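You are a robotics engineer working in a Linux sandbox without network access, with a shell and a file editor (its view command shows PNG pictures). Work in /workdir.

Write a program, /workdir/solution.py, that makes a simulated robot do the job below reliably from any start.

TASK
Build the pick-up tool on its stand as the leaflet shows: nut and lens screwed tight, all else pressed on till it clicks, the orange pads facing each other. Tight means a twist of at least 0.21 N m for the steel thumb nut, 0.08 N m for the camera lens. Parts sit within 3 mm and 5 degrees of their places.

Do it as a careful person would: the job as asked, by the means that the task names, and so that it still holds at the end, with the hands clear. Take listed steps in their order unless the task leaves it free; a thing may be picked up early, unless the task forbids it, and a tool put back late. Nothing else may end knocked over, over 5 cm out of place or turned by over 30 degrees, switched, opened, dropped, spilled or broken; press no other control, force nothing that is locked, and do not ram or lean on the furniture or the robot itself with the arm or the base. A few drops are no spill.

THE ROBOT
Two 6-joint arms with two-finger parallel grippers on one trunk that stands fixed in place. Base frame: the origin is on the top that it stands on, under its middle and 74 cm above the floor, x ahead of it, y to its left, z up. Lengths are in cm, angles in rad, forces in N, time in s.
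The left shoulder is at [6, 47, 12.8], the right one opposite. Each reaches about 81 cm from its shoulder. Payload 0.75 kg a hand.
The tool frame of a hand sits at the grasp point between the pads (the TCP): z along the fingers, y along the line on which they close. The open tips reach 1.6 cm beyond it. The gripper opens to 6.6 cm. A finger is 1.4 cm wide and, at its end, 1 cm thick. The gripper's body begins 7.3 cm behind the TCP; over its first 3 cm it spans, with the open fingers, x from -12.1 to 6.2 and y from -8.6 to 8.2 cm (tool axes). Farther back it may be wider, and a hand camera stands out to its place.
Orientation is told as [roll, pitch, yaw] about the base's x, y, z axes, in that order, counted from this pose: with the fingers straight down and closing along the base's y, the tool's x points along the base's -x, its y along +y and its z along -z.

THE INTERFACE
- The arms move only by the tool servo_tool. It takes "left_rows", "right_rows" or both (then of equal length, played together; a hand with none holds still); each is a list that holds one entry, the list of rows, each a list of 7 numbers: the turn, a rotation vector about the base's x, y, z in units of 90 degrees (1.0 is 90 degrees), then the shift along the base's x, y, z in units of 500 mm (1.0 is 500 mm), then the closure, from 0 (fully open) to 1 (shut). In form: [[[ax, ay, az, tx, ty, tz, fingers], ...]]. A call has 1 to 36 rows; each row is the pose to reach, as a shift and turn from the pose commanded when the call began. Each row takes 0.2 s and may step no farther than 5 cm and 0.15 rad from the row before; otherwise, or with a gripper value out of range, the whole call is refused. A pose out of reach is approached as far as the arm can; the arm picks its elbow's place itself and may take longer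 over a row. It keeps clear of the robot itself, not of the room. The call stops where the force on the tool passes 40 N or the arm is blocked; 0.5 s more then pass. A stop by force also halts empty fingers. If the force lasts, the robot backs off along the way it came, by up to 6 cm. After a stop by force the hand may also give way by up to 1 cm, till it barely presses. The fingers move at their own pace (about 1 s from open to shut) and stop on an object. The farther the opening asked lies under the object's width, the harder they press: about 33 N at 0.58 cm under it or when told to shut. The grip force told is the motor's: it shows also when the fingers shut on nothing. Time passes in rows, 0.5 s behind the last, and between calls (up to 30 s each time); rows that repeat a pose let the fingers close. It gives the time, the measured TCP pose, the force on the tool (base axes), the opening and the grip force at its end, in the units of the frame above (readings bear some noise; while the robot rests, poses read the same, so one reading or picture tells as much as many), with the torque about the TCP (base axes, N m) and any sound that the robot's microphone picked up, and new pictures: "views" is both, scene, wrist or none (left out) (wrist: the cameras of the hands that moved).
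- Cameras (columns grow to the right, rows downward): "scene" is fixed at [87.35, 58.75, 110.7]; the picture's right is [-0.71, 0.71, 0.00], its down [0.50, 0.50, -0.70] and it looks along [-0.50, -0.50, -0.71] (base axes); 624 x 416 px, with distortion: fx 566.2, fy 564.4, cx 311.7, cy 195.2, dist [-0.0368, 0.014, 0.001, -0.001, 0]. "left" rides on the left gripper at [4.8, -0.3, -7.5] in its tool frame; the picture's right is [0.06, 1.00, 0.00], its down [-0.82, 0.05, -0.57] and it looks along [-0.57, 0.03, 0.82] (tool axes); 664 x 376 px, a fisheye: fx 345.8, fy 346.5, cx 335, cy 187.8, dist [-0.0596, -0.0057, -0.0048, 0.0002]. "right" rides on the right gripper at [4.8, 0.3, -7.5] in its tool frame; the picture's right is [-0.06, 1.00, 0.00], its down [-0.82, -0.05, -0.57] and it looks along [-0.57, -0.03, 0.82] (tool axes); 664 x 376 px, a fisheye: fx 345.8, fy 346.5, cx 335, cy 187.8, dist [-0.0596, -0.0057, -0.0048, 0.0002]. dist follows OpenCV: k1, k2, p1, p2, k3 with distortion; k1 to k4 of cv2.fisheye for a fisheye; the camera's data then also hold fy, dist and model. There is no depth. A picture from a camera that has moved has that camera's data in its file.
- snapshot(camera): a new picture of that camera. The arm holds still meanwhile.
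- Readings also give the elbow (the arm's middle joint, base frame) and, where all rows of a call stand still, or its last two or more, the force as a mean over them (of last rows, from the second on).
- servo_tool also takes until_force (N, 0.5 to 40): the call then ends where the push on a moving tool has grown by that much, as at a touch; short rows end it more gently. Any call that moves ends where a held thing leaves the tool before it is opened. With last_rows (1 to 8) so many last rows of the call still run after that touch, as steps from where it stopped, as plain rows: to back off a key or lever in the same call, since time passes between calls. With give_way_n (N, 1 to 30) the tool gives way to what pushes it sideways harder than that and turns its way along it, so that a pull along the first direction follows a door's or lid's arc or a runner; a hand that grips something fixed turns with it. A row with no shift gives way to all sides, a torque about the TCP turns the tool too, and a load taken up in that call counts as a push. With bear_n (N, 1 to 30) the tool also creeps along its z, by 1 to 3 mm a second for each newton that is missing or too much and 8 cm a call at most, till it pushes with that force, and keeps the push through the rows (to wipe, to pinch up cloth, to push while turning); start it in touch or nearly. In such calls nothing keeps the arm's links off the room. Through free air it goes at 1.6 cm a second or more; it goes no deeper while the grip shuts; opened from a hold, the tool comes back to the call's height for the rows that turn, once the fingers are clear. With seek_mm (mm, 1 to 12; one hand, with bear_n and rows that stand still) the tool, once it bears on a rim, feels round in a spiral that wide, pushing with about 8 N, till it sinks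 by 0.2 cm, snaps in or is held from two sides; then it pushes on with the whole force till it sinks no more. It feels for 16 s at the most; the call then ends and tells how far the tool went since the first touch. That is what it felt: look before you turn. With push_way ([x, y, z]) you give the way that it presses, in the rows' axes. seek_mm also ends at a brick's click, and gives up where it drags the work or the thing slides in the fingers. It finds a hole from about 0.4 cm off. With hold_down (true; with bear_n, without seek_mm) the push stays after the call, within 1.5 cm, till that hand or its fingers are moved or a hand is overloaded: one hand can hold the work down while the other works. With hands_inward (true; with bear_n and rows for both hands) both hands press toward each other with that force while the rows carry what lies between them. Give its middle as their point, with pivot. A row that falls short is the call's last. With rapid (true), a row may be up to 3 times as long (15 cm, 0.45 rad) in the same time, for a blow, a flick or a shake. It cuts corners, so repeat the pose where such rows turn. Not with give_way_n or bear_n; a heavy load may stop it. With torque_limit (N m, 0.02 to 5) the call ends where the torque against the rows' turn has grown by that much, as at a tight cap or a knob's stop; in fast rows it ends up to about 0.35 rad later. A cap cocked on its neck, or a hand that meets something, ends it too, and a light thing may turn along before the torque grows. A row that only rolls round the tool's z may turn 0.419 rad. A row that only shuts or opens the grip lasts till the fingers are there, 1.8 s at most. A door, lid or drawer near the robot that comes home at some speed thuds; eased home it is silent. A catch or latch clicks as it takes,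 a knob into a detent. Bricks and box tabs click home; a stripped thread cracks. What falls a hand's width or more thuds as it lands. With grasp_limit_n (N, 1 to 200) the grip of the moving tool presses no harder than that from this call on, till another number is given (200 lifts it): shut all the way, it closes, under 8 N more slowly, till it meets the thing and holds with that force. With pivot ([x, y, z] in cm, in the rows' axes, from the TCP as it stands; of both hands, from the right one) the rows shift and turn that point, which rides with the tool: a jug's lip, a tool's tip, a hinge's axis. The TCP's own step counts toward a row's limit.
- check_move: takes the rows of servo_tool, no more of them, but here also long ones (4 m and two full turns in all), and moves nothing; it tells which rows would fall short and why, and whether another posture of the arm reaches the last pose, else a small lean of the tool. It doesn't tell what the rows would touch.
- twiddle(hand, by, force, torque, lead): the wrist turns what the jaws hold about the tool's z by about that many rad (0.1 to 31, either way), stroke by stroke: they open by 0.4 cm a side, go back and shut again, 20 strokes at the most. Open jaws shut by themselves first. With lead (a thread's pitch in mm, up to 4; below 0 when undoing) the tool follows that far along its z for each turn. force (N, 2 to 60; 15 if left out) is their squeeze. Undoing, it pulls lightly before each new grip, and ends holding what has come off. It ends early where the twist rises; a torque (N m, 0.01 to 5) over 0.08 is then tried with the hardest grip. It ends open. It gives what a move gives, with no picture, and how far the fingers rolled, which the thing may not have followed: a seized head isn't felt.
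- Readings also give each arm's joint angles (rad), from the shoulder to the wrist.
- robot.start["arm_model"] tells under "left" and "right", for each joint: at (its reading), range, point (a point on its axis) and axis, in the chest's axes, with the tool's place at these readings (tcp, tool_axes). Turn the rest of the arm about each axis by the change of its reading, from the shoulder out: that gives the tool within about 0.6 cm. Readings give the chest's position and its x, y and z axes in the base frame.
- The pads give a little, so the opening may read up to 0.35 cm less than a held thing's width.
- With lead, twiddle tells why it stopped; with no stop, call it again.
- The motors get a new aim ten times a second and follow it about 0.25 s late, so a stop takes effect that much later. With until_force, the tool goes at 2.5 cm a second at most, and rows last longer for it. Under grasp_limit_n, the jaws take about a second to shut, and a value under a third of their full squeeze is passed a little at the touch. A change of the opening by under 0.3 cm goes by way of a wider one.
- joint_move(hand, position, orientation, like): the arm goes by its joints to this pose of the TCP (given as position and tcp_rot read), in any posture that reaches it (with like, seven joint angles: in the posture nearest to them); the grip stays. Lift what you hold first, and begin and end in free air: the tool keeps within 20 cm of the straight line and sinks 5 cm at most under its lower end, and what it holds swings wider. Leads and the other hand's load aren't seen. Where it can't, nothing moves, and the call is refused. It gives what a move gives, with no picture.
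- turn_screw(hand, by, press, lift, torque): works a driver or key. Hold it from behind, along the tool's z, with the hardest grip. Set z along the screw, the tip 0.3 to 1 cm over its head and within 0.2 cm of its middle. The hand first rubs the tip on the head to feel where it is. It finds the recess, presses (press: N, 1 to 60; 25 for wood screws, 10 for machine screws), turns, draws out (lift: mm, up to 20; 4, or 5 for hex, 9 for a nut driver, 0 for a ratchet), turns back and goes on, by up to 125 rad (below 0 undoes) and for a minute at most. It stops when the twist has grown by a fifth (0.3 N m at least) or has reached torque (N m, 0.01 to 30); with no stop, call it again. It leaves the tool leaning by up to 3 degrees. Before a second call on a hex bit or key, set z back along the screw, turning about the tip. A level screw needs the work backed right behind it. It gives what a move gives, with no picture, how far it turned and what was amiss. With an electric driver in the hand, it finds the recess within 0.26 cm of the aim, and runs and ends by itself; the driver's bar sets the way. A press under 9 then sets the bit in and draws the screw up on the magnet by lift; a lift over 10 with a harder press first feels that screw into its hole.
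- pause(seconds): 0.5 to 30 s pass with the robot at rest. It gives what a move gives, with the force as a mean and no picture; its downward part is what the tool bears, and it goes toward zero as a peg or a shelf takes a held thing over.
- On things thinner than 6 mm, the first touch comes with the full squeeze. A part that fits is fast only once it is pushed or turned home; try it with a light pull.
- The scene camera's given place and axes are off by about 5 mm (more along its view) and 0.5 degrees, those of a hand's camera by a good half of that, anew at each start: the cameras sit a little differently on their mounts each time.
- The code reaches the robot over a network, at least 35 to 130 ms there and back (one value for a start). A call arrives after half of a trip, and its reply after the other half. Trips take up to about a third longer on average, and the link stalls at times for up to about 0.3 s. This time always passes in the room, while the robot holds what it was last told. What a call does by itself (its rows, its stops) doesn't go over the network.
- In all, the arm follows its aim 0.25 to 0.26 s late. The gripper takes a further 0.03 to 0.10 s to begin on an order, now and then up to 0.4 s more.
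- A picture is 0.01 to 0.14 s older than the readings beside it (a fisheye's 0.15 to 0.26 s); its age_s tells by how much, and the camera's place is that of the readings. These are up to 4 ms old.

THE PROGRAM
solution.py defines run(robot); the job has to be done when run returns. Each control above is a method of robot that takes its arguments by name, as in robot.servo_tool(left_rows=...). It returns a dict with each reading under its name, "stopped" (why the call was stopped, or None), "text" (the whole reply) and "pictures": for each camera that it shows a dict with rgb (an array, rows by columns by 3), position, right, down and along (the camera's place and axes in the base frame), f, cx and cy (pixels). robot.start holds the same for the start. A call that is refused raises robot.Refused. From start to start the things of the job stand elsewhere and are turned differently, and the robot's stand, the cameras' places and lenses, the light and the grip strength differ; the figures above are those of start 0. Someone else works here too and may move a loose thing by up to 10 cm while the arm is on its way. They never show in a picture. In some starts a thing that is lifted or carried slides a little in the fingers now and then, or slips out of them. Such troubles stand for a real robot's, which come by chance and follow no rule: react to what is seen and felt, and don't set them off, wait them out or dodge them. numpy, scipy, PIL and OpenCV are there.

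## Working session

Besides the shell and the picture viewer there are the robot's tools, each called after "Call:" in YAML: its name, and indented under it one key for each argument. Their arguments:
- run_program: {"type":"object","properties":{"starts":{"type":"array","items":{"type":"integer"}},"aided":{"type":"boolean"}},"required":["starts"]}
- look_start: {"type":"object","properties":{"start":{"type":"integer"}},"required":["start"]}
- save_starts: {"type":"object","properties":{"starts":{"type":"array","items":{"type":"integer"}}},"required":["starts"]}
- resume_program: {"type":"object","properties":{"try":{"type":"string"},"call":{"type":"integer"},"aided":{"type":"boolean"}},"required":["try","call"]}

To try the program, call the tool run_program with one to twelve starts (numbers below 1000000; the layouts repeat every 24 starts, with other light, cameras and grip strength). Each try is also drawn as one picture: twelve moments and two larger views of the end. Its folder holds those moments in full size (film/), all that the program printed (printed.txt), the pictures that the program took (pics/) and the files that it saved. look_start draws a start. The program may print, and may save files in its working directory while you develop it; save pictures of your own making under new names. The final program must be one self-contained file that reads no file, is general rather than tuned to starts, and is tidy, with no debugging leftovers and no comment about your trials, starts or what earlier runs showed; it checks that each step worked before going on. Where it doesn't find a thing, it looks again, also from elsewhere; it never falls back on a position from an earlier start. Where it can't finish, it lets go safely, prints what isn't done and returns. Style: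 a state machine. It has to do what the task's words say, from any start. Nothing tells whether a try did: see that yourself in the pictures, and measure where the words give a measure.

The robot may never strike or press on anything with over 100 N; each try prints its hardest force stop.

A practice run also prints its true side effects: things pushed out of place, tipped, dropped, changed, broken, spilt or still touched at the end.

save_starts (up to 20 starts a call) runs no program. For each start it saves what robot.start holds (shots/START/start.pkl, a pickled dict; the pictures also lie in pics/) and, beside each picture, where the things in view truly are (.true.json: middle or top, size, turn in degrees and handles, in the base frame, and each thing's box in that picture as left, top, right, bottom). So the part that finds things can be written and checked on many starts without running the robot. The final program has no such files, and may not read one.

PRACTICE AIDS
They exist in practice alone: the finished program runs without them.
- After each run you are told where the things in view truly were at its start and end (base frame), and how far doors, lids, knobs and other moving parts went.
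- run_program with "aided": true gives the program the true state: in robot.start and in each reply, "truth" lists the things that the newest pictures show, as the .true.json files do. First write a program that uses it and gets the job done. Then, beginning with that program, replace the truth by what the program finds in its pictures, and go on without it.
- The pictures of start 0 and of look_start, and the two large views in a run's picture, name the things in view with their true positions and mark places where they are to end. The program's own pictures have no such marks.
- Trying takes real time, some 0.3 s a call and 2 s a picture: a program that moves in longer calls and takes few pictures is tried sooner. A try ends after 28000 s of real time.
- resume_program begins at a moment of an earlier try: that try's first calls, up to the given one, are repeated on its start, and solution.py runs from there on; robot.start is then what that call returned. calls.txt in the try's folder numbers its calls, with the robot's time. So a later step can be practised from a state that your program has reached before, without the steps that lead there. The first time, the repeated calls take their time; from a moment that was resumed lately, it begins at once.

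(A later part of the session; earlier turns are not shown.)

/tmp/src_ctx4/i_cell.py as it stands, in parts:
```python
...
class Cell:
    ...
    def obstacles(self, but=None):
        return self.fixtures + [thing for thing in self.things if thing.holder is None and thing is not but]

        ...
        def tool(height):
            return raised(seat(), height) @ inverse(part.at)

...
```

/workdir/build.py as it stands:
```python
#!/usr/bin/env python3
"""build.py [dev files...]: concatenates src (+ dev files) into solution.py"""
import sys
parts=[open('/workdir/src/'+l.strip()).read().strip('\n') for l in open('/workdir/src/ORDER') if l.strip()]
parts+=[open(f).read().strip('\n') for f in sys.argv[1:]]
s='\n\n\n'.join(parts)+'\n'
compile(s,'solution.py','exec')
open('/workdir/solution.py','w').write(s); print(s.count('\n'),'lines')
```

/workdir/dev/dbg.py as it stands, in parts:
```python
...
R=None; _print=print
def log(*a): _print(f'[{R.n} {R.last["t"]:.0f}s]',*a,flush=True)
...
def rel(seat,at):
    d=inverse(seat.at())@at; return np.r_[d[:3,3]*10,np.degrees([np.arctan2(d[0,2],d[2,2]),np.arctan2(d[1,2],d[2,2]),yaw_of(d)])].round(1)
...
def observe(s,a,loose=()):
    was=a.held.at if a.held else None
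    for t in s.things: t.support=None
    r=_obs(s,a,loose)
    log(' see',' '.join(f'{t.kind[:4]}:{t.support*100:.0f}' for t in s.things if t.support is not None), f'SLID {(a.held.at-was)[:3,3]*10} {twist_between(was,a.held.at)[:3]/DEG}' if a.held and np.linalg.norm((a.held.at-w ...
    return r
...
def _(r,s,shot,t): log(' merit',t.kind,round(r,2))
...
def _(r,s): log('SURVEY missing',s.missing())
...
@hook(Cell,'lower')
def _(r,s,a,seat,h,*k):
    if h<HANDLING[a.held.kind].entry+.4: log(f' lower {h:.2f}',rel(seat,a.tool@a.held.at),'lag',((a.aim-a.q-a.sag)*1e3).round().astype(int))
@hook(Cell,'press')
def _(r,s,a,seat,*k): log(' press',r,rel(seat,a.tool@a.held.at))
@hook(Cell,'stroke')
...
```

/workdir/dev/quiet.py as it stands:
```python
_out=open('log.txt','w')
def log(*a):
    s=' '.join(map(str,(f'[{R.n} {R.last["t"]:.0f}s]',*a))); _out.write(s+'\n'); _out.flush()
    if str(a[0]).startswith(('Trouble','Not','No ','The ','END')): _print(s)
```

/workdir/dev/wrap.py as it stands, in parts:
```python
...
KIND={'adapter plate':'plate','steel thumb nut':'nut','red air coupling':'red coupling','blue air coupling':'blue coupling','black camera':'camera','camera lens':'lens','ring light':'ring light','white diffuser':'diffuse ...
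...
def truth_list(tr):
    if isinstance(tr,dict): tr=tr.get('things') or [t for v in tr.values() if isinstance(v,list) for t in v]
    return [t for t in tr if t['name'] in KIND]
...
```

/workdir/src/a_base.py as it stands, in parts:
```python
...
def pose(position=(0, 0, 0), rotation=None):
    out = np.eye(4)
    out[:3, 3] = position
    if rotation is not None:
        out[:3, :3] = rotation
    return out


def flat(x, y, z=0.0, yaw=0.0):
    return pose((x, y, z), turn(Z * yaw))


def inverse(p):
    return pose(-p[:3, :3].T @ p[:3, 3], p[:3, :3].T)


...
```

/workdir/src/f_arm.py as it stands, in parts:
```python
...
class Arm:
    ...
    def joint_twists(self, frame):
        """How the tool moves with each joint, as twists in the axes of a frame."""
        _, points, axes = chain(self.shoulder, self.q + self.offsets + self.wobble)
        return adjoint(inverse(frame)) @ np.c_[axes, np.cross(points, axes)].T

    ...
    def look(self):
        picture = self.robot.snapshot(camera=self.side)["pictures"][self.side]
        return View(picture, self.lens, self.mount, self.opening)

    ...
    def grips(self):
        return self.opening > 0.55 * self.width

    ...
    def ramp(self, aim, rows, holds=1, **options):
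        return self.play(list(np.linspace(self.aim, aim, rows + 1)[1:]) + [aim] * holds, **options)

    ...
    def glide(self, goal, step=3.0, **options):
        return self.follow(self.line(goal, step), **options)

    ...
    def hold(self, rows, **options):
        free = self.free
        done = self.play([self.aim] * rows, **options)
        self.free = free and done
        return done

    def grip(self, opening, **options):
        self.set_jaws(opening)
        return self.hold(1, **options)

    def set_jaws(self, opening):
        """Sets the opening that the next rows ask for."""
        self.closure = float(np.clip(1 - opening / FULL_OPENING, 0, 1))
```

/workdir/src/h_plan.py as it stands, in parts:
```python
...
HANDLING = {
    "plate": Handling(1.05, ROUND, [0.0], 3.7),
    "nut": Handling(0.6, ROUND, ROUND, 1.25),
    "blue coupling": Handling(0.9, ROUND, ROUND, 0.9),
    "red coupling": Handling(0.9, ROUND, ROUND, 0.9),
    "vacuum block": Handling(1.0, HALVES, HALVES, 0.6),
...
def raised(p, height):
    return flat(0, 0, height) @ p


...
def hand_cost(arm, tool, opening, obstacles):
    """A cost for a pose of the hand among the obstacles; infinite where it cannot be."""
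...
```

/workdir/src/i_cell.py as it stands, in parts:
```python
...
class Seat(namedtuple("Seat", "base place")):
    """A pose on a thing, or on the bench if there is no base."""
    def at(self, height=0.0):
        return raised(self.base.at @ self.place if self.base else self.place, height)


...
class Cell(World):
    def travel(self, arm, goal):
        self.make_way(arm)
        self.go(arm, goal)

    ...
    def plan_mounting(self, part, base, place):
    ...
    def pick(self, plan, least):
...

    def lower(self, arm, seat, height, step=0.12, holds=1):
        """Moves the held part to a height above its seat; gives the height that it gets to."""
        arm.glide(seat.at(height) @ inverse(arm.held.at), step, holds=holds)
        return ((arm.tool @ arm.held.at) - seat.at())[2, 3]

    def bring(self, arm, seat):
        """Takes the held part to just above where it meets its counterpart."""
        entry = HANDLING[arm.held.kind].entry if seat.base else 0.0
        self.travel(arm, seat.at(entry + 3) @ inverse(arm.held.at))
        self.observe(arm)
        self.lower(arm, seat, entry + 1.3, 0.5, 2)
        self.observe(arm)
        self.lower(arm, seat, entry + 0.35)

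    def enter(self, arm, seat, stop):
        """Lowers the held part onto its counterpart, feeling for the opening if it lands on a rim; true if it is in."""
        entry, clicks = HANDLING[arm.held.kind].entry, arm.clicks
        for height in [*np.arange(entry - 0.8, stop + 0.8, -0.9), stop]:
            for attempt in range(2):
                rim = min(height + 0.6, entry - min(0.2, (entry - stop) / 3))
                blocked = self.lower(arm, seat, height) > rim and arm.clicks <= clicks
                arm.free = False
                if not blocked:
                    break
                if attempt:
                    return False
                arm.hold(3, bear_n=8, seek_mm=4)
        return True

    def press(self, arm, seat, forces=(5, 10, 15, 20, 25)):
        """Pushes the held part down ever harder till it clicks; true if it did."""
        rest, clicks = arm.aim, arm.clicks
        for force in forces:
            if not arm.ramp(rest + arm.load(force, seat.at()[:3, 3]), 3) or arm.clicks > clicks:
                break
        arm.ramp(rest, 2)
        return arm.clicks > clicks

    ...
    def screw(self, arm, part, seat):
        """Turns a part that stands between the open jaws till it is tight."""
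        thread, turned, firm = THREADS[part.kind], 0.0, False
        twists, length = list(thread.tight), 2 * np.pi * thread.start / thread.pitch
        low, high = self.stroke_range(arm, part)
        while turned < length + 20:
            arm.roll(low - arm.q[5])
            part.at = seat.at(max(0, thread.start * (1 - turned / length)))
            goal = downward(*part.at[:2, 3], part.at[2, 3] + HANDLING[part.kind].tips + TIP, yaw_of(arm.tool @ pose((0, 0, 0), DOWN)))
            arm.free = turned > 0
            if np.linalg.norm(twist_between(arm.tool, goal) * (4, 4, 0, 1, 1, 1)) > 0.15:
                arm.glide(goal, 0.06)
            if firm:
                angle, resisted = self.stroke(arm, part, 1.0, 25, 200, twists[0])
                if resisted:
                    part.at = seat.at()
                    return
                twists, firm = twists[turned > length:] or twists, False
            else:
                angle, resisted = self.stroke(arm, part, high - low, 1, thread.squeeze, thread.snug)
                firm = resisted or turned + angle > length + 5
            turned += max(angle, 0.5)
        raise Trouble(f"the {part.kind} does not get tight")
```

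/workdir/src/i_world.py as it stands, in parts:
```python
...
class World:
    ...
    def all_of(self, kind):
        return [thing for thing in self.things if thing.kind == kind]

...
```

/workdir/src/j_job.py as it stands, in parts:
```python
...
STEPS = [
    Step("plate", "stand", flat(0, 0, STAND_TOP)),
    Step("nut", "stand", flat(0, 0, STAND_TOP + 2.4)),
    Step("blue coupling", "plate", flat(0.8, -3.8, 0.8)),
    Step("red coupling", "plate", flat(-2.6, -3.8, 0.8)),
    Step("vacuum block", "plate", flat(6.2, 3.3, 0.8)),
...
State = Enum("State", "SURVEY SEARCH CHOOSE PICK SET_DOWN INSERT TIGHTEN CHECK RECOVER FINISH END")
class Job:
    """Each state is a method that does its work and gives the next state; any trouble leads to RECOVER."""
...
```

```bash
cd /workdir && python3 - <<'EOF'
import re
p='src/i_cell.py'; s=open(p).read()
s=s.replace("twists[turned > length:] or twists","twists[int(turned > length):] or twists")
old=s[s.index('    def lower(self'):s.index('    def bring(self')]
new='''    def lower(self, arm, seat, height, step=0.12, holds=1, aside=(0, 0)):
        """Moves the held part to a height above its seat; gives where it gets to, as seen from the seat."""
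        arm.glide(flat(*aside) @ seat.at(height) @ inverse(arm.held.at), step, holds=holds)
        return ((arm.tool @ arm.held.at) - seat.at())[:3, 3]

'''
s=s.replace(old,new)
old=s[s.index('    def enter(self'):s.index('    def press(self')]
new='''    def enter(self, arm, seat, stop):
        """Lowers the held part onto its counterpart, trying beside where it lands on a rim; true if it is in."""
        entry, clicks = HANDLING[arm.held.kind].entry, arm.clicks
        spots = np.dstack(np.meshgrid(*[np.linspace(-0.3, 0.3, 21)] * 2)).reshape(-1, 2)
        nearness = np.exp(-0.5 * (np.linalg.norm(spots[:, None] - spots, axis=2) / 0.08) ** 2)
        chance = 1 / (1 + (spots ** 2).sum(1) / 0.1 ** 2) ** 2
        heights, rims = [*np.arange(entry - 0.6, stop + 0.4, -0.9), stop], 0
        while heights and arm.clicks <= clicks:
            aside = spots[np.argmax(nearness @ chance)]
            reached = self.lower(arm, seat, heights[0], aside=aside)
            arm.free = False
            if reached[2] < min(heights[0] + 0.45 + (entry > 3) * 0.3, entry - min(0.2, (entry - stop) / 3)):
                heights.pop(0)
            elif arm.clicks <= clicks:
                rims += 1
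                if rims > 6:
                    return False
                chance *= 1 - 0.8 * np.exp(-0.5 * (np.linalg.norm(spots - reached[:2], axis=1) / 0.07) ** 2)
                self.lower(arm, seat, reached[2] + 0.3, aside=aside)
        return True

'''
s=s.replace(old,new)
open(p,'w').write(s)
p='dev/dbg.py'; s=open(p).read()
s=s.replace("""def _(r,s,a,seat,h,*k):
    if h<HANDLING[a.held.kind].entry+.4: log(f' lower {h:.2f}',""","""def _(r,s,a,seat,h,*k,aside=(0,0)):
    if h<HANDLING[a.held.kind].entry+.9: log(f' lower {h:.2f}',np.round(np.array(aside)@seat.at()[:2,:2]*10,1) if np.any(aside) else '',""")
s=s.replace("def _(r,s,a,seat,*k): log(' press'","def _(r,s,a,seat,*k,**kw): log(' press'")
open(p,'w').write(s)
EOF
cat > dev/y1.py <<'EOF'
ALL=list(STEPS)
STEPS[:]=[s for s in STEPS if s.kind in ('plate','nut','gripper body','camera')]
def wrench(a,f,point): return a.joint_twists(pose(point))[3:].T@np.array(f,float)/100/(a.STIFFNESS*(1.8,1,1,1.8,1,1.8))
def tr(a,*kinds):
    a.look(); z=[(KIND[t['name']][:9],t['centre'],t['yaw'],t['tilt'],t['foot_top_z'][0]) for t in truth_list(R.truth) if KIND[t['name']] in kinds]; log('   truth',z); return z
class Rig:
    def __init__(s,a): s.a=a; s.rest=a.aim.copy(); s.z0=a.tool[:3,3].copy(); s.T=a.tool
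    def step(s,tag,f,quiet=False):
        a=s.a; a.ramp(s.rest+wrench(a,f,s.z0),2,1); h=a.reply.get('heard') or ''
        if h or not quiet: log(' ',tag,h.upper(),'pos',((a.tool[:3,3]-s.z0)*10).round(1),'F',a.reply[a.side+'_wrist_force'],'T',a.reply[a.side+'_torque'])
        return h
    def sweep(s,name,d,Fs):
        for F in Fs:
            h=s.step(f'{name}{F}',d*F,F!=Fs[-1])
            if h: return h
        return ''
    def reseat(s):
        a=s.a
        for F in (5,8,11,14,17,20,24,28,32):
            if a.tool[2,3]-s.z0[2]>.25: break
            s.step(f'lift{F}',Z*F,True)
        log('  lifted',F,((a.tool[:3,3]-s.z0)*10).round(1))
        h=s.sweep('repush',-Z,(0,4,8,12,16,20)); s.step('rest',Z*0,True); return h
def experiment(job):
    c=job.cell
    if len(job.done)<4: return State.END
    rng=np.random.default_rng(int(abs(c.arms[0].q[0])*1e6))
    for kind in ('camera','gripper body'):
        part=c.all_of(kind)[0]; obs=c.obstacles()
        a,g,w=min(((a,g,w) for a in c.arms for g,w in grips(part,0.0)),key=lambda e:hand_cost(e[0],part.at@e[1],e[2]+1.2,obs)); T=part.at@g
        a.set_jaws(w+1.2); c.travel(a,raised(T,6)); c.observe(a)
        for S in (200,10,200):
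            a.glide(raised(part.at@g,3),.6); c.observe(a); a.glide(part.at@g,.2); a.grip(0,grasp_limit_n=S); h=a.reply.get('heard') or ''
            log('GRIP',kind,S,h.upper(),a.opening,'q',a.q,'rel',rel(Seat(None,T),a.tool)); r=Rig(a)
            if h: r.reseat()
            tests=[('x+',T[:3,0],(2,4,6)),('x-',-T[:3,0],(2,4,6)),('y+',T[:3,1],(2,4,6)),('y-',-T[:3,1],(2,4,6)),('up',Z,(3,6,9,12,15,18,21,25))]
            for k in rng.permutation(5)[:5 if S>20 else 3]:
                if tests[k][0]=='up' and S<20: continue
                if r.sweep(*tests[k]): r.step('rest',Z*0,True); r.reseat()
                else: r.step('rest',Z*0,True)
            a.grip(w+1.2); a.free=False
            if a.reply.get('heard'): log('open',a.reply['heard'])
        a.glide(raised(a.tool,6),.7)
    st=ALL[10]; base=c.all_of(st.base)[0]
    plans=list(filter(None,(c.plan_mounting(p,base,st.place) for p in c.all_of('finger'))))
    if not plans: return State.END
    p=min(plans,key=lambda p:p.cost); c.pick(p,1.0); a=p.arm; c.bring(a,p.seat)
    for S in (8,200,8,200,8,200):
        k=a.clicks; ok=c.enter(a,p.seat,.1); log('FINGER',S,'in',ok,a.clicks-k)
        if not ok: break
        a.grip(0,grasp_limit_n=S); a.hold(3); log('  squeeze',a.reply[a.side+'_grasp_force']); r=Rig(a)
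        if a.clicks==k: r.sweep('press',-Z,(3,6,9,12))
        r.step('rest',Z*0,True); a.grip(0,grasp_limit_n=200)
        r.sweep('pull',Z,(3,6,9,12,15,18,21,25)); a.free=False; c.lower(a,p.seat,.5); z=tr(a,'gripper body','finger')
        if z and [t for t in z if t[0].startswith('gripper b')][0][-1]>5.15:
            r.sweep('repush',-Z,(0,4,8,12,16,20)); tr(a,'gripper body','finger'); break
        c.lower(a,p.seat,2.1,.4); c.observe(a); c.lower(a,p.seat,1.15)
    return State.END
Job.finish=experiment
EOF
python3 build.py dev/wrap.py dev/dbg.py dev/quiet.py dev/y1.py
```

```text
2025 lines
```

Call:
run_program:
  starts: [0,1,5,10,12]
  aided: true

```text
start 0: the program ran to its end; ended at 763 s after 489 calls; force stops 0; side effects: tool finger is still touched; picture: runs/039_start0/film.png
truly, at the start (base frame, cm): adapter plate middle [30.9, -27.9, 1.2], turned 90.0 degrees; steel thumb nut middle [14.1, -26.6, 1.0], turned 6.0 degrees; red air coupling middle [-3.2, 17.2, 1.3], turned -99.0 degrees; blue air coupling middle [36.2, 1.8, 1.3], turned 97.0 degrees; black camera middle [9.1, -5.8, 2.5], turned -27.0 degrees; camera lens middle [21.7, -17.2, 1.8], turned 10.0 degrees; ring light middle [5.6, -30.5, 0.8], turned -20.0 degrees; white diffuser middle [12.5, 7.7, 0.6], turned -93.0 degrees; gripper body middle [5.9, 21.1, 2.0], turned 51.0 degrees; vacuum block middle [21.9, 16.2, 3.1], turned -149.0 degrees; gripper finger middle [36.6, -2.0, 2.2], turned -12.0 degrees; suction cup middle [9.9, 29.3, 1.0], turned 104.0 degrees; gripper finger middle [13.4, -0.3, 2.2], turned 26.0 degrees; suction cup middle [33.1, 13.3, 1.0], turned -17.0 degrees; finger rest middle [20.8, 26.0, 0.7], turned 90.0 degrees
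truly, at the end (base frame, cm): adapter plate middle [22.3, 1.0, 5.5], turned 90.0 degrees; steel thumb nut middle [22.3, 1.0, 7.6], turned -35.0 degrees; red air coupling middle [-3.2, 17.2, 1.3], turned -99.0 degrees; blue air coupling middle [36.2, 1.8, 1.3], turned 97.0 degrees; black camera middle [22.3, -5.6, 7.6], turned 180.0 degrees; camera lens middle [21.7, -17.2, 1.8], turned 10.0 degrees; ring light middle [5.6, -30.5, 0.8], turned -20.0 degrees; white diffuser middle [12.5, 7.7, 0.6], turned -93.0 degrees; gripper body middle [24.3, 7.3, 7.7], turned 90.0 degrees; vacuum block middle [21.9, 16.2, 3.1], turned -149.0 degrees; gripper finger middle [24.2, 5.8, 11.9], turned 89.0 degrees; suction cup middle [9.9, 29.3, 1.0], turned 104.0 degrees; gripper finger middle [13.4, -0.3, 2.2], turned 26.0 degrees; suction cup middle [33.1, 13.3, 1.0], turned -17.0 degrees; finger rest middle [20.8, 26.0, 0.7], turned 90.0 degrees; leaflet middle [-17.5, 10.3, 13.3], turned 87.0 degrees
[196 387s] Trouble: the camera does not go in
[489 763s] END real 1065

start 1: the program ran to its end; ended at 689 s after 455 calls; force stops 0; side effects: tool finger is still touched; picture: runs/039_start1/film.png
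truly, at the start (base frame, cm): adapter plate middle [8.8, 24.7, 1.2], turned 53.0 degrees; steel thumb nut middle [38.9, 17.3, 1.0], turned 53.0 degrees; red air coupling middle [32.8, -28.6, 1.3], turned 6.0 degrees; blue air coupling middle [35.9, -23.0, 1.3], turned -66.0 degrees; black camera middle [23.3, 21.0, 2.5], turned -14.0 degrees; camera lens middle [23.6, -7.0, 1.8], turned -105.0 degrees; ring light middle [31.8, 16.3, 0.8], turned -81.0 degrees; white diffuser middle [19.4, -21.4, 0.6], turned -179.0 degrees; gripper body middle [2.2, -18.4, 2.0], turned 135.0 degrees; vacuum block middle [26.4, -52.9, 3.1], turned 68.0 degrees; gripper finger middle [23.6, -34.1, 2.2], turned 68.0 degrees; suction cup middle [27.1, -24.3, 1.0], turned -48.0 degrees; gripper finger middle [9.6, -20.8, 2.2], turned 43.0 degrees; suction cup middle [31.0, -16.7, 1.0], turned 68.0 degrees; finger rest middle [14.2, -31.0, 0.7], turned -90.0 degrees; leaflet middle [51.6, -9.2, 13.3], turned -94.0 degrees
truly, at the end (base frame, cm): adapter plate middle [12.7, -6.0, 5.5], turned -90.0 degrees; steel thumb nut middle [12.7, -6.0, 7.6], turned 83.0 degrees; red air coupling middle [32.8, -28.6, 1.3], turned 6.0 degrees; blue air coupling middle [35.9, -23.0, 1.3], turned -66.0 degrees; black camera middle [12.7, 0.4, 7.9], turned 90.0 degrees; camera lens middle [23.6, -7.0, 1.8], turned -105.0 degrees; ring light middle [31.8, 16.3, 0.8], turned -81.0 degrees; white diffuser middle [19.4, -21.4, 0.6], turned -179.0 degrees; gripper body middle [10.9, -12.3, 7.1], turned -90.0 degrees; vacuum block middle [26.4, -52.9, 3.1], turned 68.0 degrees; gripper finger middle [10.9, -10.8, 11.3], turned -90.0 degrees; suction cup middle [27.1, -24.3, 1.0], turned -48.0 degrees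; gripper finger middle [9.6, -20.8, 2.2], turned 43.0 degrees; suction cup middle [31.0, -16.7, 1.0], turned 68.0 degrees; finger rest middle [14.2, -31.0, 0.7], turned -90.0 degrees; leaflet middle [51.6, -9.2, 13.3], turned -94.0 degrees
[455 689s] END real 922

start 5: the program ran to its end; ended at 422 s after 255 calls; force stops 0; side effects: none; picture: runs/039_start5/film.png
truly, at the start (base frame, cm): adapter plate middle [6.9, 15.6, 1.2], turned 2.0 degrees; steel thumb nut middle [9.5, -19.3, 1.0], turned -167.0 degrees; red air coupling middle [19.9, 26.8, 1.3], turned -140.0 degrees; blue air coupling middle [21.8, -42.9, 1.3], turned 158.0 degrees; black camera middle [15.3, 33.9, 2.5], turned -39.0 degrees; camera lens middle [38.4, 16.8, 1.8], turned 96.0 degrees; ring light middle [22.2, 13.1, 0.8], turned -166.0 degrees; white diffuser middle [29.2, 3.2, 0.6], turned 68.0 degrees; gripper body middle [20.7, -23.7, 2.0], turned 116.0 degrees; vacuum block middle [32.1, -27.9, 3.1], turned -115.0 degrees; gripper finger middle [3.9, -12.8, 2.2], turned 15.0 degrees; suction cup middle [24.9, -9.3, 1.0], turned 155.0 degrees; gripper finger middle [19.2, 5.8, 2.2], turned 31.0 degrees; suction cup middle [24.9, -15.1, 1.0], turned -114.0 degrees; leaflet middle [49.4, -14.3, 13.3], turned -93.0 degrees; finger rest middle [14.2, -31.0, 0.7], turned -90.0 degrees
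truly, at the end (base frame, cm): adapter plate middle [12.7, -5.9, 5.5], turned -90.0 degrees; steel thumb nut middle [12.7, -6.0, 7.6], turned 70.0 degrees; red air coupling middle [19.9, 26.8, 1.3], turned -140.0 degrees; blue air coupling middle [21.8, -42.9, 1.3], turned 158.0 degrees; black camera middle [10.1, 32.2, 2.5], turned -40.0 degrees; camera lens middle [38.4, 16.8, 1.8], turned 96.0 degrees; ring light middle [22.2, 13.1, 0.8], turned -166.0 degrees; white diffuser middle [29.2, 3.2, 0.6], turned 68.0 degrees; gripper body middle [10.9, -12.1, 7.1], turned 89.0 degrees; vacuum block middle [32.1, -27.9, 3.1], turned -115.0 degrees; gripper finger middle [3.9, -12.8, 2.2], turned 15.0 degrees; suction cup middle [24.9, -9.3, 1.0], turned 155.0 degrees; gripper finger middle [19.2, 5.8, 2.2], turned 31.0 degrees; suction cup middle [24.9, -15.1, 1.0], turned -114.0 degrees; finger rest middle [14.2, -31.0, 0.7], turned -90.0 degrees; leaflet middle [49.4, -14.3, 13.3], turned -93.0 degrees
[255 422s] Trouble: the camera is not where it was
[255 422s] END real 580

start 10: the program ran to its end; ended at 612 s after 425 calls; force stops 0; side effects: none; picture: runs/039_start10/film.png
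truly, at the start (base frame, cm): adapter plate middle [5.8, 24.0, 1.2], turned -70.0 degrees; steel thumb nut middle [28.4, 21.1, 1.0], turned -168.0 degrees; red air coupling middle [35.6, 22.8, 1.3], turned 96.0 degrees; blue air coupling middle [20.6, 5.6, 1.3], turned -129.0 degrees; black camera middle [21.3, 25.8, 2.5], turned -128.0 degrees; camera lens middle [30.1, -11.1, 1.8], turned -76.0 degrees; ring light middle [22.8, -1.5, 0.8], turned -118.0 degrees; white diffuser middle [30.3, 11.7, 0.6], turned 128.0 degrees; gripper body middle [32.0, -4.2, 2.0], turned 16.0 degrees; vacuum block middle [23.3, -22.4, 3.1], turned -123.0 degrees; gripper finger middle [35.8, 0.3, 2.2], turned -77.0 degrees; suction cup middle [32.2, -17.4, 1.0], turned -174.0 degrees; gripper finger middle [16.6, -9.2, 2.2], turned 92.0 degrees; suction cup middle [-0.6, -29.0, 1.0], turned 176.0 degrees; leaflet middle [50.4, -2.6, 13.3], turned -90.0 degrees; finger rest middle [14.2, -21.0, 0.7], turned -90.0 degrees
truly, at the end (base frame, cm): adapter plate middle [12.6, 4.0, 5.5], turned -90.0 degrees; steel thumb nut middle [12.7, 4.0, 7.6], turned -153.0 degrees; red air coupling middle [35.6, 22.8, 1.3], turned 96.0 degrees; blue air coupling middle [20.6, 5.6, 1.3], turned -129.0 degrees; black camera middle [12.7, 10.6, 7.6], turned 180.0 degrees; camera lens middle [30.1, -11.1, 1.8], turned -76.0 degrees; ring light middle [22.8, -1.5, 0.8], turned -118.0 degrees; white diffuser middle [30.3, 11.7, 0.6], turned 128.0 degrees; gripper body middle [10.8, -2.2, 7.1], turned 90.0 degrees; vacuum block middle [23.3, -22.4, 3.1], turned -123.0 degrees; gripper finger middle [35.8, 0.3, 2.2], turned -77.0 degrees; suction cup middle [32.2, -17.4, 1.0], turned -174.0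 degrees; gripper finger middle [16.6, -9.2, 2.2], turned 92.0 degrees; suction cup middle [-0.6, -29.0, 1.0], turned 176.0 degrees; finger rest middle [14.2, -21.0, 0.7], turned -90.0 degrees; leaflet middle [50.4, -2.6, 13.3], turned -90.0 degrees
[425 610s] Trouble: the left hand has no way there
[425 610s] END real 859

start 12: the program ran to its end; ended at 905 s after 571 calls; force stops 0; side effects: tool finger is still touched; picture: runs/039_start12/film.png
truly, at the start (base frame, cm): adapter plate middle [13.7, 24.5, 1.2], turned -83.0 degrees; steel thumb nut middle [20.5, -25.5, 1.0], turned -59.0 degrees; red air coupling middle [33.6, -25.5, 1.3], turned -28.0 degrees; blue air coupling middle [22.4, -36.8, 1.3], turned 152.0 degrees; black camera middle [25.2, 37.8, 2.5], turned -19.0 degrees; camera lens middle [20.0, -8.9, 1.8], turned -90.0 degrees; ring light middle [27.0, 23.9, 0.8], turned -147.0 degrees; white diffuser middle [31.0, -17.8, 0.6], turned -20.0 degrees; gripper body middle [4.7, -23.2, 2.0], turned -175.0 degrees; vacuum block middle [27.3, -43.3, 3.1], turned -27.0 degrees; gripper finger middle [28.8, -7.5, 2.2], turned -61.0 degrees; suction cup middle [25.0, -25.0, 1.0], turned 86.0 degrees; gripper finger middle [7.4, -28.1, 2.2], turned -138.0 degrees; suction cup middle [4.5, -15.1, 1.0], turned 125.0 degrees; finger rest middle [14.2, -31.0, 0.7], turned -90.0 degrees; leaflet middle [51.9, -15.3, 13.3], turned -88.0 degrees
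truly, at the end (base frame, cm): adapter plate middle [12.7, -5.9, 5.5], turned -90.0 degrees; steel thumb nut middle [12.7, -6.0, 7.6], turned 109.0 degrees; red air coupling middle [33.6, -25.5, 1.3], turned -28.0 degrees; blue air coupling middle [22.4, -36.8, 1.3], turned 152.0 degrees; black camera middle [12.7, 0.7, 7.6], turned 90.0 degrees; camera lens middle [20.0, -8.9, 1.8], turned -90.0 degrees; ring light middle [27.0, 23.9, 0.8], turned -147.0 degrees; white diffuser middle [31.0, -17.8, 0.6], turned -20.0 degrees; gripper body middle [10.9, -12.2, 7.1], turned -90.0 degrees; vacuum block middle [27.3, -43.3, 3.1], turned -27.0 degrees; gripper finger middle [10.9, -13.6, 11.3], turned 89.0 degrees; suction cup middle [25.0, -25.0, 1.0], turned 86.0 degrees; gripper finger middle [7.4, -28.1, 2.2], turned -138.0 degrees; suction cup middle [4.5, -15.1, 1.0], turned 125.0 degrees; finger rest middle [14.2, -31.0, 0.7], turned -90.0 degrees; leaflet middle [51.9, -15.3, 13.3], turned -88.0 degrees
[64 149s] Trouble: the plate does not go in
[250 464s] Trouble: the camera does not go in
[271 500s] Trouble: the camera does not go in
[571 905s] END real 1175
```

```bash
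cd /workdir && for s in 0 12; do echo == $s; sed -n '/FINISH/,$p' runs/039_start$s/log.txt | grep -v " see \|  ! \| lower " | sed 's/ T \[.*//; s/^\[[0-9]* [0-9]*s\]//' | cut -c1-130; done
```

```text
== 0
 == state211 real 578s FINISH (0s)
  reset_aim
 GRIP camera 200 POP 3.9 q [ 1.19  0.37  1.56 -0.02  1.24 -0.39] rel [ 0.8 -0.2  1.3 -0.4  0.2  0.3]
   lifted 20 [0.4 0.5 2.5]
   repush4 SNAP pos [0.2 0.2 0.3] F [0.0, -2.4, 7.8]
   x+6  pos [0.2 0.3 0.4] F [0.5, 7.9, 1.5]
   up21 POP pos [0.3 0.7 3.2] F [4.0, 5.8, -6.5]
   lifted 17 [0.1 0.7 2.8]
   repush4 SNAP pos [0.2 0.1 0.2] F [1.0, -1.5, 8.8]
   y-6  pos [0.1 0.4 0.2] F [-6.9, 2.8, 6.9]
   x-6  pos [ 0.1  0.1 -0. ] F [-1.9, -12.5, 7.8]
   y+6  pos [ 0.2 -0.1 -0.1] F [5.6, -6.5, 0.2]
 GRIP camera 10  3.95 q [ 1.2   0.37  1.54 -0.03  1.24 -0.39] rel [-4.2 -0.4 -3.6 -1.2 -0.3 -0. ]
   y-6  pos [ 0.   0.5 -0.1] F [-7.8, 2.0, 6.6]
   y+2 POP pos [-0.5 -0.2 -0.5] F [4.7, 2.0, 3.9]
   lifted 28 [ 0.9  4.2 10.2]
   repush4 SNAP pos [ 0.   0.  -0.2] F [0.9, 3.1, 9.4]
   x-6  pos [ 0.2  1.7 -0.9] F [2.9, -3.3, 5.3]
 GRIP camera 200 POP 3.92 q [ 1.2   0.37  1.55 -0.03  1.24 -0.39] rel [-2.7 -0.4 -1.3 -1.  -0.2  0.4]
   lifted 28 [0.4 0.6 2.9]
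   repush8 SNAP pos [ 0.   0.1 -0.1] F [-1.3, 4.7, 13.8]
   x-6  pos [-0.2  0.1 -0.2] F [-5.3, -16.6, 4.0]
   y+6  pos [-0.1 -0.2 -0.2] F [4.2, -3.9, 2.1]
   up18 POP pos [0.4 0.6 2.9] F [-3.1, -5.4, -8.5]
   lifted 28 [0.2 0.7 4.5]
   repush8 SNAP pos [ 0.  -0.1  0.4] F [0.1, 2.6, 11.1]
   y-6  pos [-0.1  0.3  0.5] F [-11.8, -4.5, 3.1]
   x+6  pos [-0.   0.   0.4] F [-1.5, 4.9, -2.1]
 GRIP gripper body 200  2.52 q [-1.11  0.33  1.6  -0.06  1.23  0.44] rel [ 1.2 -0.3 -0.2  0.  -0.   0.1]
   y+6  pos [-0.  -0.4 -0.2] F [-4.9, -4.3, 8.4]
   x+6  pos [ 0.1 -0.1 -0.1] F [2.0, -9.8, 1.6]
   rest POP pos [-0.2  0.3 -0.1] F [1.3, 0.6, 3.7]
   x-6  pos [-0.4 -0.4 -0.1] F [1.3, 5.8, 10.1]
   up25  pos [ 0.5 -0.6  4.5] F [2.7, -3.5, -7.6]
   y-6  pos [-0.3  0.5  1.1] F [5.4, 6.7, 1.4]
 GRIP gripper body 10  2.6 q [-1.11  0.34  1.59 -0.07  1.23  0.45] rel [-2.6 -0.   0.9 -0.5 -0.2  0.5]
   x-6  pos [-0.6 -1.5  0.1] F [0.3, 8.2, 3.9]
   y-6  pos [-0.7 -0.9  0. ] F [11.9, -7.3, 2.4]
 GRIP gripper body 200 SNAP 2.52 q [-1.11  0.33  1.59 -0.06  1.22  0.43] rel [-2.6  0.1 -1.8 -0.7  0.3 -0.1]
   lift20 POP pos [ 0.1 -0.3  2.4] F [-1.1, 2.7, -9.0]
   lifted 28 [ 0.1 -0.3  3.5]
   repush8 SNAP pos [-0.3  0.1 -0.1] F [3.5, -6.5, 11.3]
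   up21 POP pos [ 0.1 -0.4  3.8] F [-1.6, 3.7, -10.4]
   lifted 17 [ 0.1 -0.3  2.5]
   repush8 SNAP pos [-0.1 -0.2 -0.1] F [2.5, -5.3, 12.4]
   x-6  pos [-0.2 -0.1  0.1] F [1.9, 5.7, 9.7]
   y-6  pos [-0.1  0.1  0.1] F [8.5, 0.2, 2.3]
   x+6  pos [ 0.1 -0.3 -0.1] F [-2.0, -4.6, -2.1]
   y+6  pos [-0.  -0.4 -0.1] F [-7.6, -1.7, 6.5]
  merit finger 1.29
 FINGER 8 in True 0
   squeeze 8.0
   press3 SNAP pos [ 0.6 -0.1 -1.3] F [1.8, -2.9, 6.1]
   pull9 POP pos [0.9 0.1 0.4] F [-1.7, 6.0, -5.4]
    truth [('gripper b', [24.1, 7.2, 7.1], 90.0, 0, 5.1), ('finger', [24.1, 5.8, 11.6], 89.0, 0, 9.4), ('finger', [13.4, -0.3, 2.2
 FINGER 200 in True 0
   squeeze 33.5
   press3 SNAP, POP pos [-0.2  0.2 -0.4] F [0.8, -2.8, 5.0]
   pull25  pos [ 1.9 -3.2 11.9] F [-1.7, 0.3, -8.0]
    truth [('gripper b', [24.3, 7.2, 7.7], 90.0, 0, 5.7), ('finger', [24.2, 5.8, 11.9], 89.0, 0, 9.7), ('finger', [13.4, -0.3, 2.2
   repush20  pos [-0.1  0.2  4.8] F [1.2, -4.1, 28.2]
    truth [('gripper b', [24.3, 7.3, 7.7], 90.0, 1, 5.6), ('finger', [24.2, 5.8, 11.9], 89.0, 1, 9.7), ('finger', [13.4, -0.3, 2.2
 END real 1065
== 12
 == state286 real 707s FINISH (0s)
 GRIP camera 200 POP 3.94 q [-1.42  0.43  1.43  0.01  1.28 -1.36] rel [ 0.7  0.1  0.7 -0.2 -0.2  0.3]
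   lifted 20 [ 0.5 -0.8  4.1]
   repush4 SNAP pos [ 0.2 -0.3 -0.4] F [-0.3, -2.1, 5.6]
   up21 POP pos [ 1.  -2.9  8.2] F [-0.8, 0.8, -6.1]
   lifted 5 [ 0.7 -1.9  5.4]
   repush20  pos [ 0.6 -1.2  4.6] F [-0.7, -0.7, 23.9]
   y+6  pos [0.6 0.3 1.5] F [-0.9, -9.7, 1.3]
   x+6  pos [-0.2  0.3  0.2] F [7.6, -8.3, 6.5]
   x-2 SNAP pos [-0.4 -0.5 -0.8] F [-3.0, -6.1, 3.6]
   lift17 POP pos [ 0.1 -0.8  3. ] F [0.5, -8.5, -3.6]
   lifted 20 [ 0.1 -0.8  3. ]
   repush4 SNAP pos [-0.2 -0.7 -0.9] F [0.2, -7.3, 7.9]
   y-6  pos [-0.2 -0.8 -0.9] F [-1.2, 6.8, 5.6]
 GRIP camera 10  3.97 q [-1.42  0.43  1.43  0.01  1.28 -1.36] rel [ 0.8 -0.7 -0.9 -0.1 -0.6 -0.1]
   x-4 POP pos [ 1.  -0.2 -0. ] F [-4.2, 2.2, 3.9]
   lifted 24 [ 0.7 -0.2  2.9]
   repush4 SNAP pos [0.6 0.2 0.1] F [1.3, -0.6, 7.0]
   y+6  pos [0.7 0.2 0.1] F [0.9, -14.7, 2.3]
 GRIP camera 200  3.94 q [-1.42  0.44  1.42  0.02  1.3  -1.35] rel [-0.9 -0.5 -2.7 -0.2  0.1  0.2]
   x-6  pos [ 0.1 -0.3 -0.1] F [-10.1, 7.4, 3.5]
   x+6  pos [ 0.1  0.3 -0.1] F [7.3, 1.6, 6.4]
   y+6  pos [ 0.1  0.1 -0.2] F [-0.9, -10.3, 2.5]
   up12 POP pos [ 0.2 -0.4  1.6] F [-3.0, 10.8, -6.2]
   lifted 28 [ 0.4 -0.4  3.2]
   repush4 SNAP pos [ 0.1 -0.1 -0.1] F [0.4, -2.9, 11.6]
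   y-6  pos [-0.  -0.1 -0.1] F [-1.3, 10.2, 9.3]
 GRIP gripper body 200  2.56 q [ 1.42  0.07  1.97  0.04  1.09 -0.17] rel [-0.5 -0.  -0.5 -0.2 -0.1 -0.2]
   x-6  pos [-0.   0.1 -0. ] F [0.5, -12.5, 6.4]
   y-6  pos [ 0.1  0.  -0.2] F [-6.8, 5.5, 7.3]
   up18 POP pos [0.1 0.1 0.1] F [-0.9, -4.2, -3.3]
   lifted 24 [-0.2  0.2  2.9]
   repush4 SNAP pos [-0.2 -0.1 -0.2] F [1.3, 1.7, 4.7]
   x+6  pos [-0.1 -0.1 -0.1] F [0.6, 6.3, -4.7]
   y+6  pos [-0.2 -0.2 -0.1] F [11.5, 4.5, 4.9]
 GRIP gripper body 10  2.58 q [ 1.43  0.07  1.96  0.03  1.09 -0.17] rel [-2.2  0.3 -1.2 -0.3 -0.2 -0.1]
   x-6 POP pos [-0.2  3.6 -0.5] F [1.1, -2.3, 6.3]
   lifted 28 [0.4 6.3 8. ]
   repush12 SNAP pos [-0.   1.6 -2.1] F [3.1, 9.0, 9.8]
   y-6  pos [ 0.2  1.5 -2.2] F [-7.0, 5.4, -0.8]
   x+6  pos [-0.  -3.6 -2. ] F [0.0, 6.2, -2.2]
 GRIP gripper body 200  2.56 q [ 1.42  0.07  1.97  0.04  1.08 -0.17] rel [-0.9  0.3 -1.2 -0.8  0.1  0.2]
   x-6  pos [-0. -0. -0.] F [0.1, -9.4, 9.8]
   up15 POP pos [0.  0.3 1.6] F [-0.4, -5.2, -7.0]
   lifted 28 [0.6 0.7 3.2]
   repush8 SNAP pos [ 0.   0.1 -0.1] F [-1.9, -2.6, 9.6]
   y+6  pos [0. 0. 0.] F [7.1, -4.1, 2.9]
   x+6  pos [ 0.1  0.1 -0.1] F [-1.4, 8.0, -1.4]
   y-6  pos [ 0.1  0.2 -0.2] F [-8.8, 3.1, 6.3]
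  merit finger 1.25
 FINGER 8 in True 0
   squeeze 8.1
   press6 SNAP pos [-0.3 -0.4 -2.1] F [-0.3, 0.6, 5.5]
   pull9 POP pos [ 0.1  0.  -0.1] F [0.0, -1.5, -2.7]
    truth [('gripper b', [10.8, -12.1, 7.1], -90.0, 0, 5.1), ('finger', [10.8, -13.6, 12.1], 89.0, 0, 9.9), ('finger', [7.4, -28.1
 FINGER 200 in True 0
   squeeze 24.1
   press12  pos [ 0.   0.2 -0.2] F [-1.4, 4.4, 15.0]
   pull25  pos [1.1 3.9 7.7] F [-1.1, 1.0, -7.0]
    truth [('gripper b', [10.9, -12.2, 7.6], -90.0, 0, 5.6), ('finger', [10.9, -13.6, 11.8], 90.0, 0, 9.6), ('finger', [7.4, -28.1
   repush20  pos [ 0.3  0.2 -0.1] F [-0.1, 7.1, 23.9]
    truth [('gripper b', [10.9, -12.2, 7.1], -90.0, 0, 5.1), ('finger', [10.9, -13.6, 11.3], 89.0, 0, 9.1), ('finger', [7.4, -28.1
 END real 1175
```

```bash
cd /workdir && for s in 12; do echo == $s; sed -n '/merit finger/,$p' runs/039_start$s/log.txt | grep -v " see " | sed 's/ T \[.*//' | cut -c1-130; done; for s in 1 10; do echo == $s; sed -n '/FINISH/,$p' runs/039_start$s/log.txt | grep -v " see \| lower " | grep -i "pop\|snap\|GRIP\|FINGER\|truth" | grep -v "  ! " | sed 's/ T \[.*//; s/^\[[0-9]* [0-9]*s\]//; s/ q \[[^]]*\]//' | cut -c1-130; done
```

```text
== 12
[515 824s]  merit finger 1.25
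[526 845s]  lower 1.15  [ 0.2  1.5 11.7  0.2  0.  -0.3] lag [ 0  8  8  4 -7 -6]
[527 848s]  lower 0.10  [ 2.2  2.3  7.  -0.6 -0.5  0.5] lag [ -6  17  17  -7 -14   7]
[528 850s]  lower 1.00  [-1.4  0.7  9.   0.3 -0.5  0.3] lag [ -1   2  -6 -10  -1  17]
[529 852s]  lower 0.10  [ 2.4 -2.   7.4 -0.8  0.3 -0.3] lag [ 7 19 16  1 -9  1]
[530 854s]  lower 1.04  [ 1.   0.1 10.2 -0.2  0.1  0. ] lag [ 4  9 -5  4  7 -5]
[531 856s]  lower 0.10  [ 1.2 -0.   2.3 -0.3  0.   0.4] lag [ 2 11  8  3 -2  1]
[531 856s] FINGER 8 in True 0
[533 858s]   squeeze 8.1
[535 860s]   ! snap 
[535 860s]   press6 SNAP pos [-0.3 -0.4 -2.1] F [-0.3, 0.6, 5.5]
[540 867s]   ! pop 
[540 867s]   pull9 POP pos [ 0.1  0.  -0.1] F [0.0, -1.5, -2.7]
[541 869s]  lower 0.50  [-0.2  0.   7.5  0.1  0.1  0. ] lag [-3 -8  2  5 -8  4]
[542 869s]    truth [('gripper b', [10.8, -12.1, 7.1], -90.0, 0, 5.1), ('finger', [10.8, -13.6, 12.1], 89.0, 0, 9.9), ('finger', [
[545 873s]  lower 1.15  [ 2.4 -0.1 14.8 -0.8  0.1 -0.1] lag [-5 10  9  3  1  0]
[546 877s]   ! snap, pop 
[546 877s]  lower 0.10  [-0.1  0.5 -0.8 -0.4 -0.2 -0. ] lag [-3 13 -6 -3 11  0]
[546 877s] FINGER 200 in True 0
[548 879s]   squeeze 24.1
[552 884s]   press12  pos [ 0.   0.2 -0.2] F [-1.4, 4.4, 15.0]
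[562 896s]   pull25  pos [1.1 3.9 7.7] F [-1.1, 1.0, -7.0]
[563 897s]  lower 0.50  [ 0.7  0.1  4.4 -0.3 -0.   0.1] lag [ 4 11  1 -4 10 -3]
[564 897s]    truth [('gripper b', [10.9, -12.2, 7.6], -90.0, 0, 5.6), ('finger', [10.9, -13.6, 11.8], 90.0, 0, 9.6), ('finger', [
[570 905s]   repush20  pos [ 0.3  0.2 -0.1] F [-0.1, 7.1, 23.9]
[571 905s]    truth [('gripper b', [10.9, -12.2, 7.1], -90.0, 0, 5.1), ('finger', [10.9, -13.6, 11.3], 89.0, 0, 9.1), ('finger', [
[571 905s] END real 1175
== 1
 GRIP camera 200 POP 3.93 rel [-0.6  0.2  0.3 -0.4 -0.1 -0.1]
   repush0 SNAP pos [ 0.1 -0.2 -0.1] F [1.2, -8.1, 8.3]
   up18 POP pos [ 0.  -0.7  2.7] F [-1.3, 1.8, -6.9]
   repush0 SNAP pos [ 0.  -0.2 -0.3] F [1.8, -15.0, 5.9]
 GRIP camera 10 SNAP 3.98 rel [-0.  -0.4 -1.9  0.  -0.   0.3]
 GRIP camera 200  4.01 rel [-0.5  0.  -3.2 -0.4 -0.9 -0.2]
   rest POP pos [ 0.2  0.2 -0. ] F [-1.0, 0.8, 4.8]
 GRIP gripper body 200  2.54 rel [ 0.9  0.2 -0.3 -0.2 -0.4  0.2]
   up12 POP pos [-0.2 -0.2  0.1] F [1.7, -3.0, -6.3]
   repush8 SNAP pos [-0.1 -0.2 -0. ] F [0.6, 2.3, 12.6]
 GRIP gripper body 10  2.59 rel [-1.5  0.1 -1.  -0.7 -0.   0.1]
 GRIP gripper body 200  2.54 rel [-2.7 -0.  -3.2 -0.6 -0.1  0.1]
   up18 POP pos [0.4 0.2 2.1] F [-1.1, -4.1, -8.0]
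   repush4 SNAP pos [-0.2  0.2 -0. ] F [-0.9, 0.5, 11.6]
  merit finger 1.29
 FINGER 8 in True 0
   press6 SNAP pos [-0.1  0.3 -1.9] F [-0.8, 1.3, 4.2]
   pull3 POP pos [-0.2 -0.  -1.9] F [-0.3, 2.1, 0.2]
    truth [('gripper b', [10.9, -12.3, 7.3], -91.0, 1, 5.2), ('finger', [10.9, -10.9, 11.5], -90.0, 1, 9.3), ('finger', [9.6, -20.
    truth [('gripper b', [10.9, -12.3, 7.1], -90.0, 0, 5.1), ('finger', [10.9, -10.8, 11.3], -90.0, 0, 9.1), ('finger', [9.6, -20.
== 10
 GRIP camera 200 POP 3.92 rel [ 1.9 -0.1 -0.3  0.2  0.2  0.3]
   repush4 SNAP pos [-0.2 -0.  -0. ] F [0.0, 3.1, 8.2]
   up18 POP pos [ 0.2 -0.4  1.3] F [0.8, 0.6, -5.8]
   rest SNAP pos [-0.1 -0.1 -0.4] F [-1.8, 3.4, 3.2]
   lift20 POP pos [-0.1 -0.5  1.7] F [0.4, -0.3, -5.4]
   repush4 SNAP pos [-0.2 -0.1 -0.3] F [-0.1, 1.2, 8.2]
 GRIP camera 10  3.99 rel [-1.8 -0.1 -1.7 -0.2 -0.  -0.4]
   x+6 POP pos [-3.9 -0.6 -0.1] F [5.9, 3.2, 4.7]
   repush8 SNAP pos [-1.1  0.1 -2. ] F [-0.8, -1.0, 10.5]
 GRIP camera 200  3.91 rel [ 0.2 -0.2 -1.6  0.2  0.2  0. ]
   up15 POP pos [-0.1 -0.5  1. ] F [-0.5, 1.8, -3.7]
   repush4 SNAP pos [-0.4 -0.  -0.1] F [-0.4, -0.6, 10.9]
```

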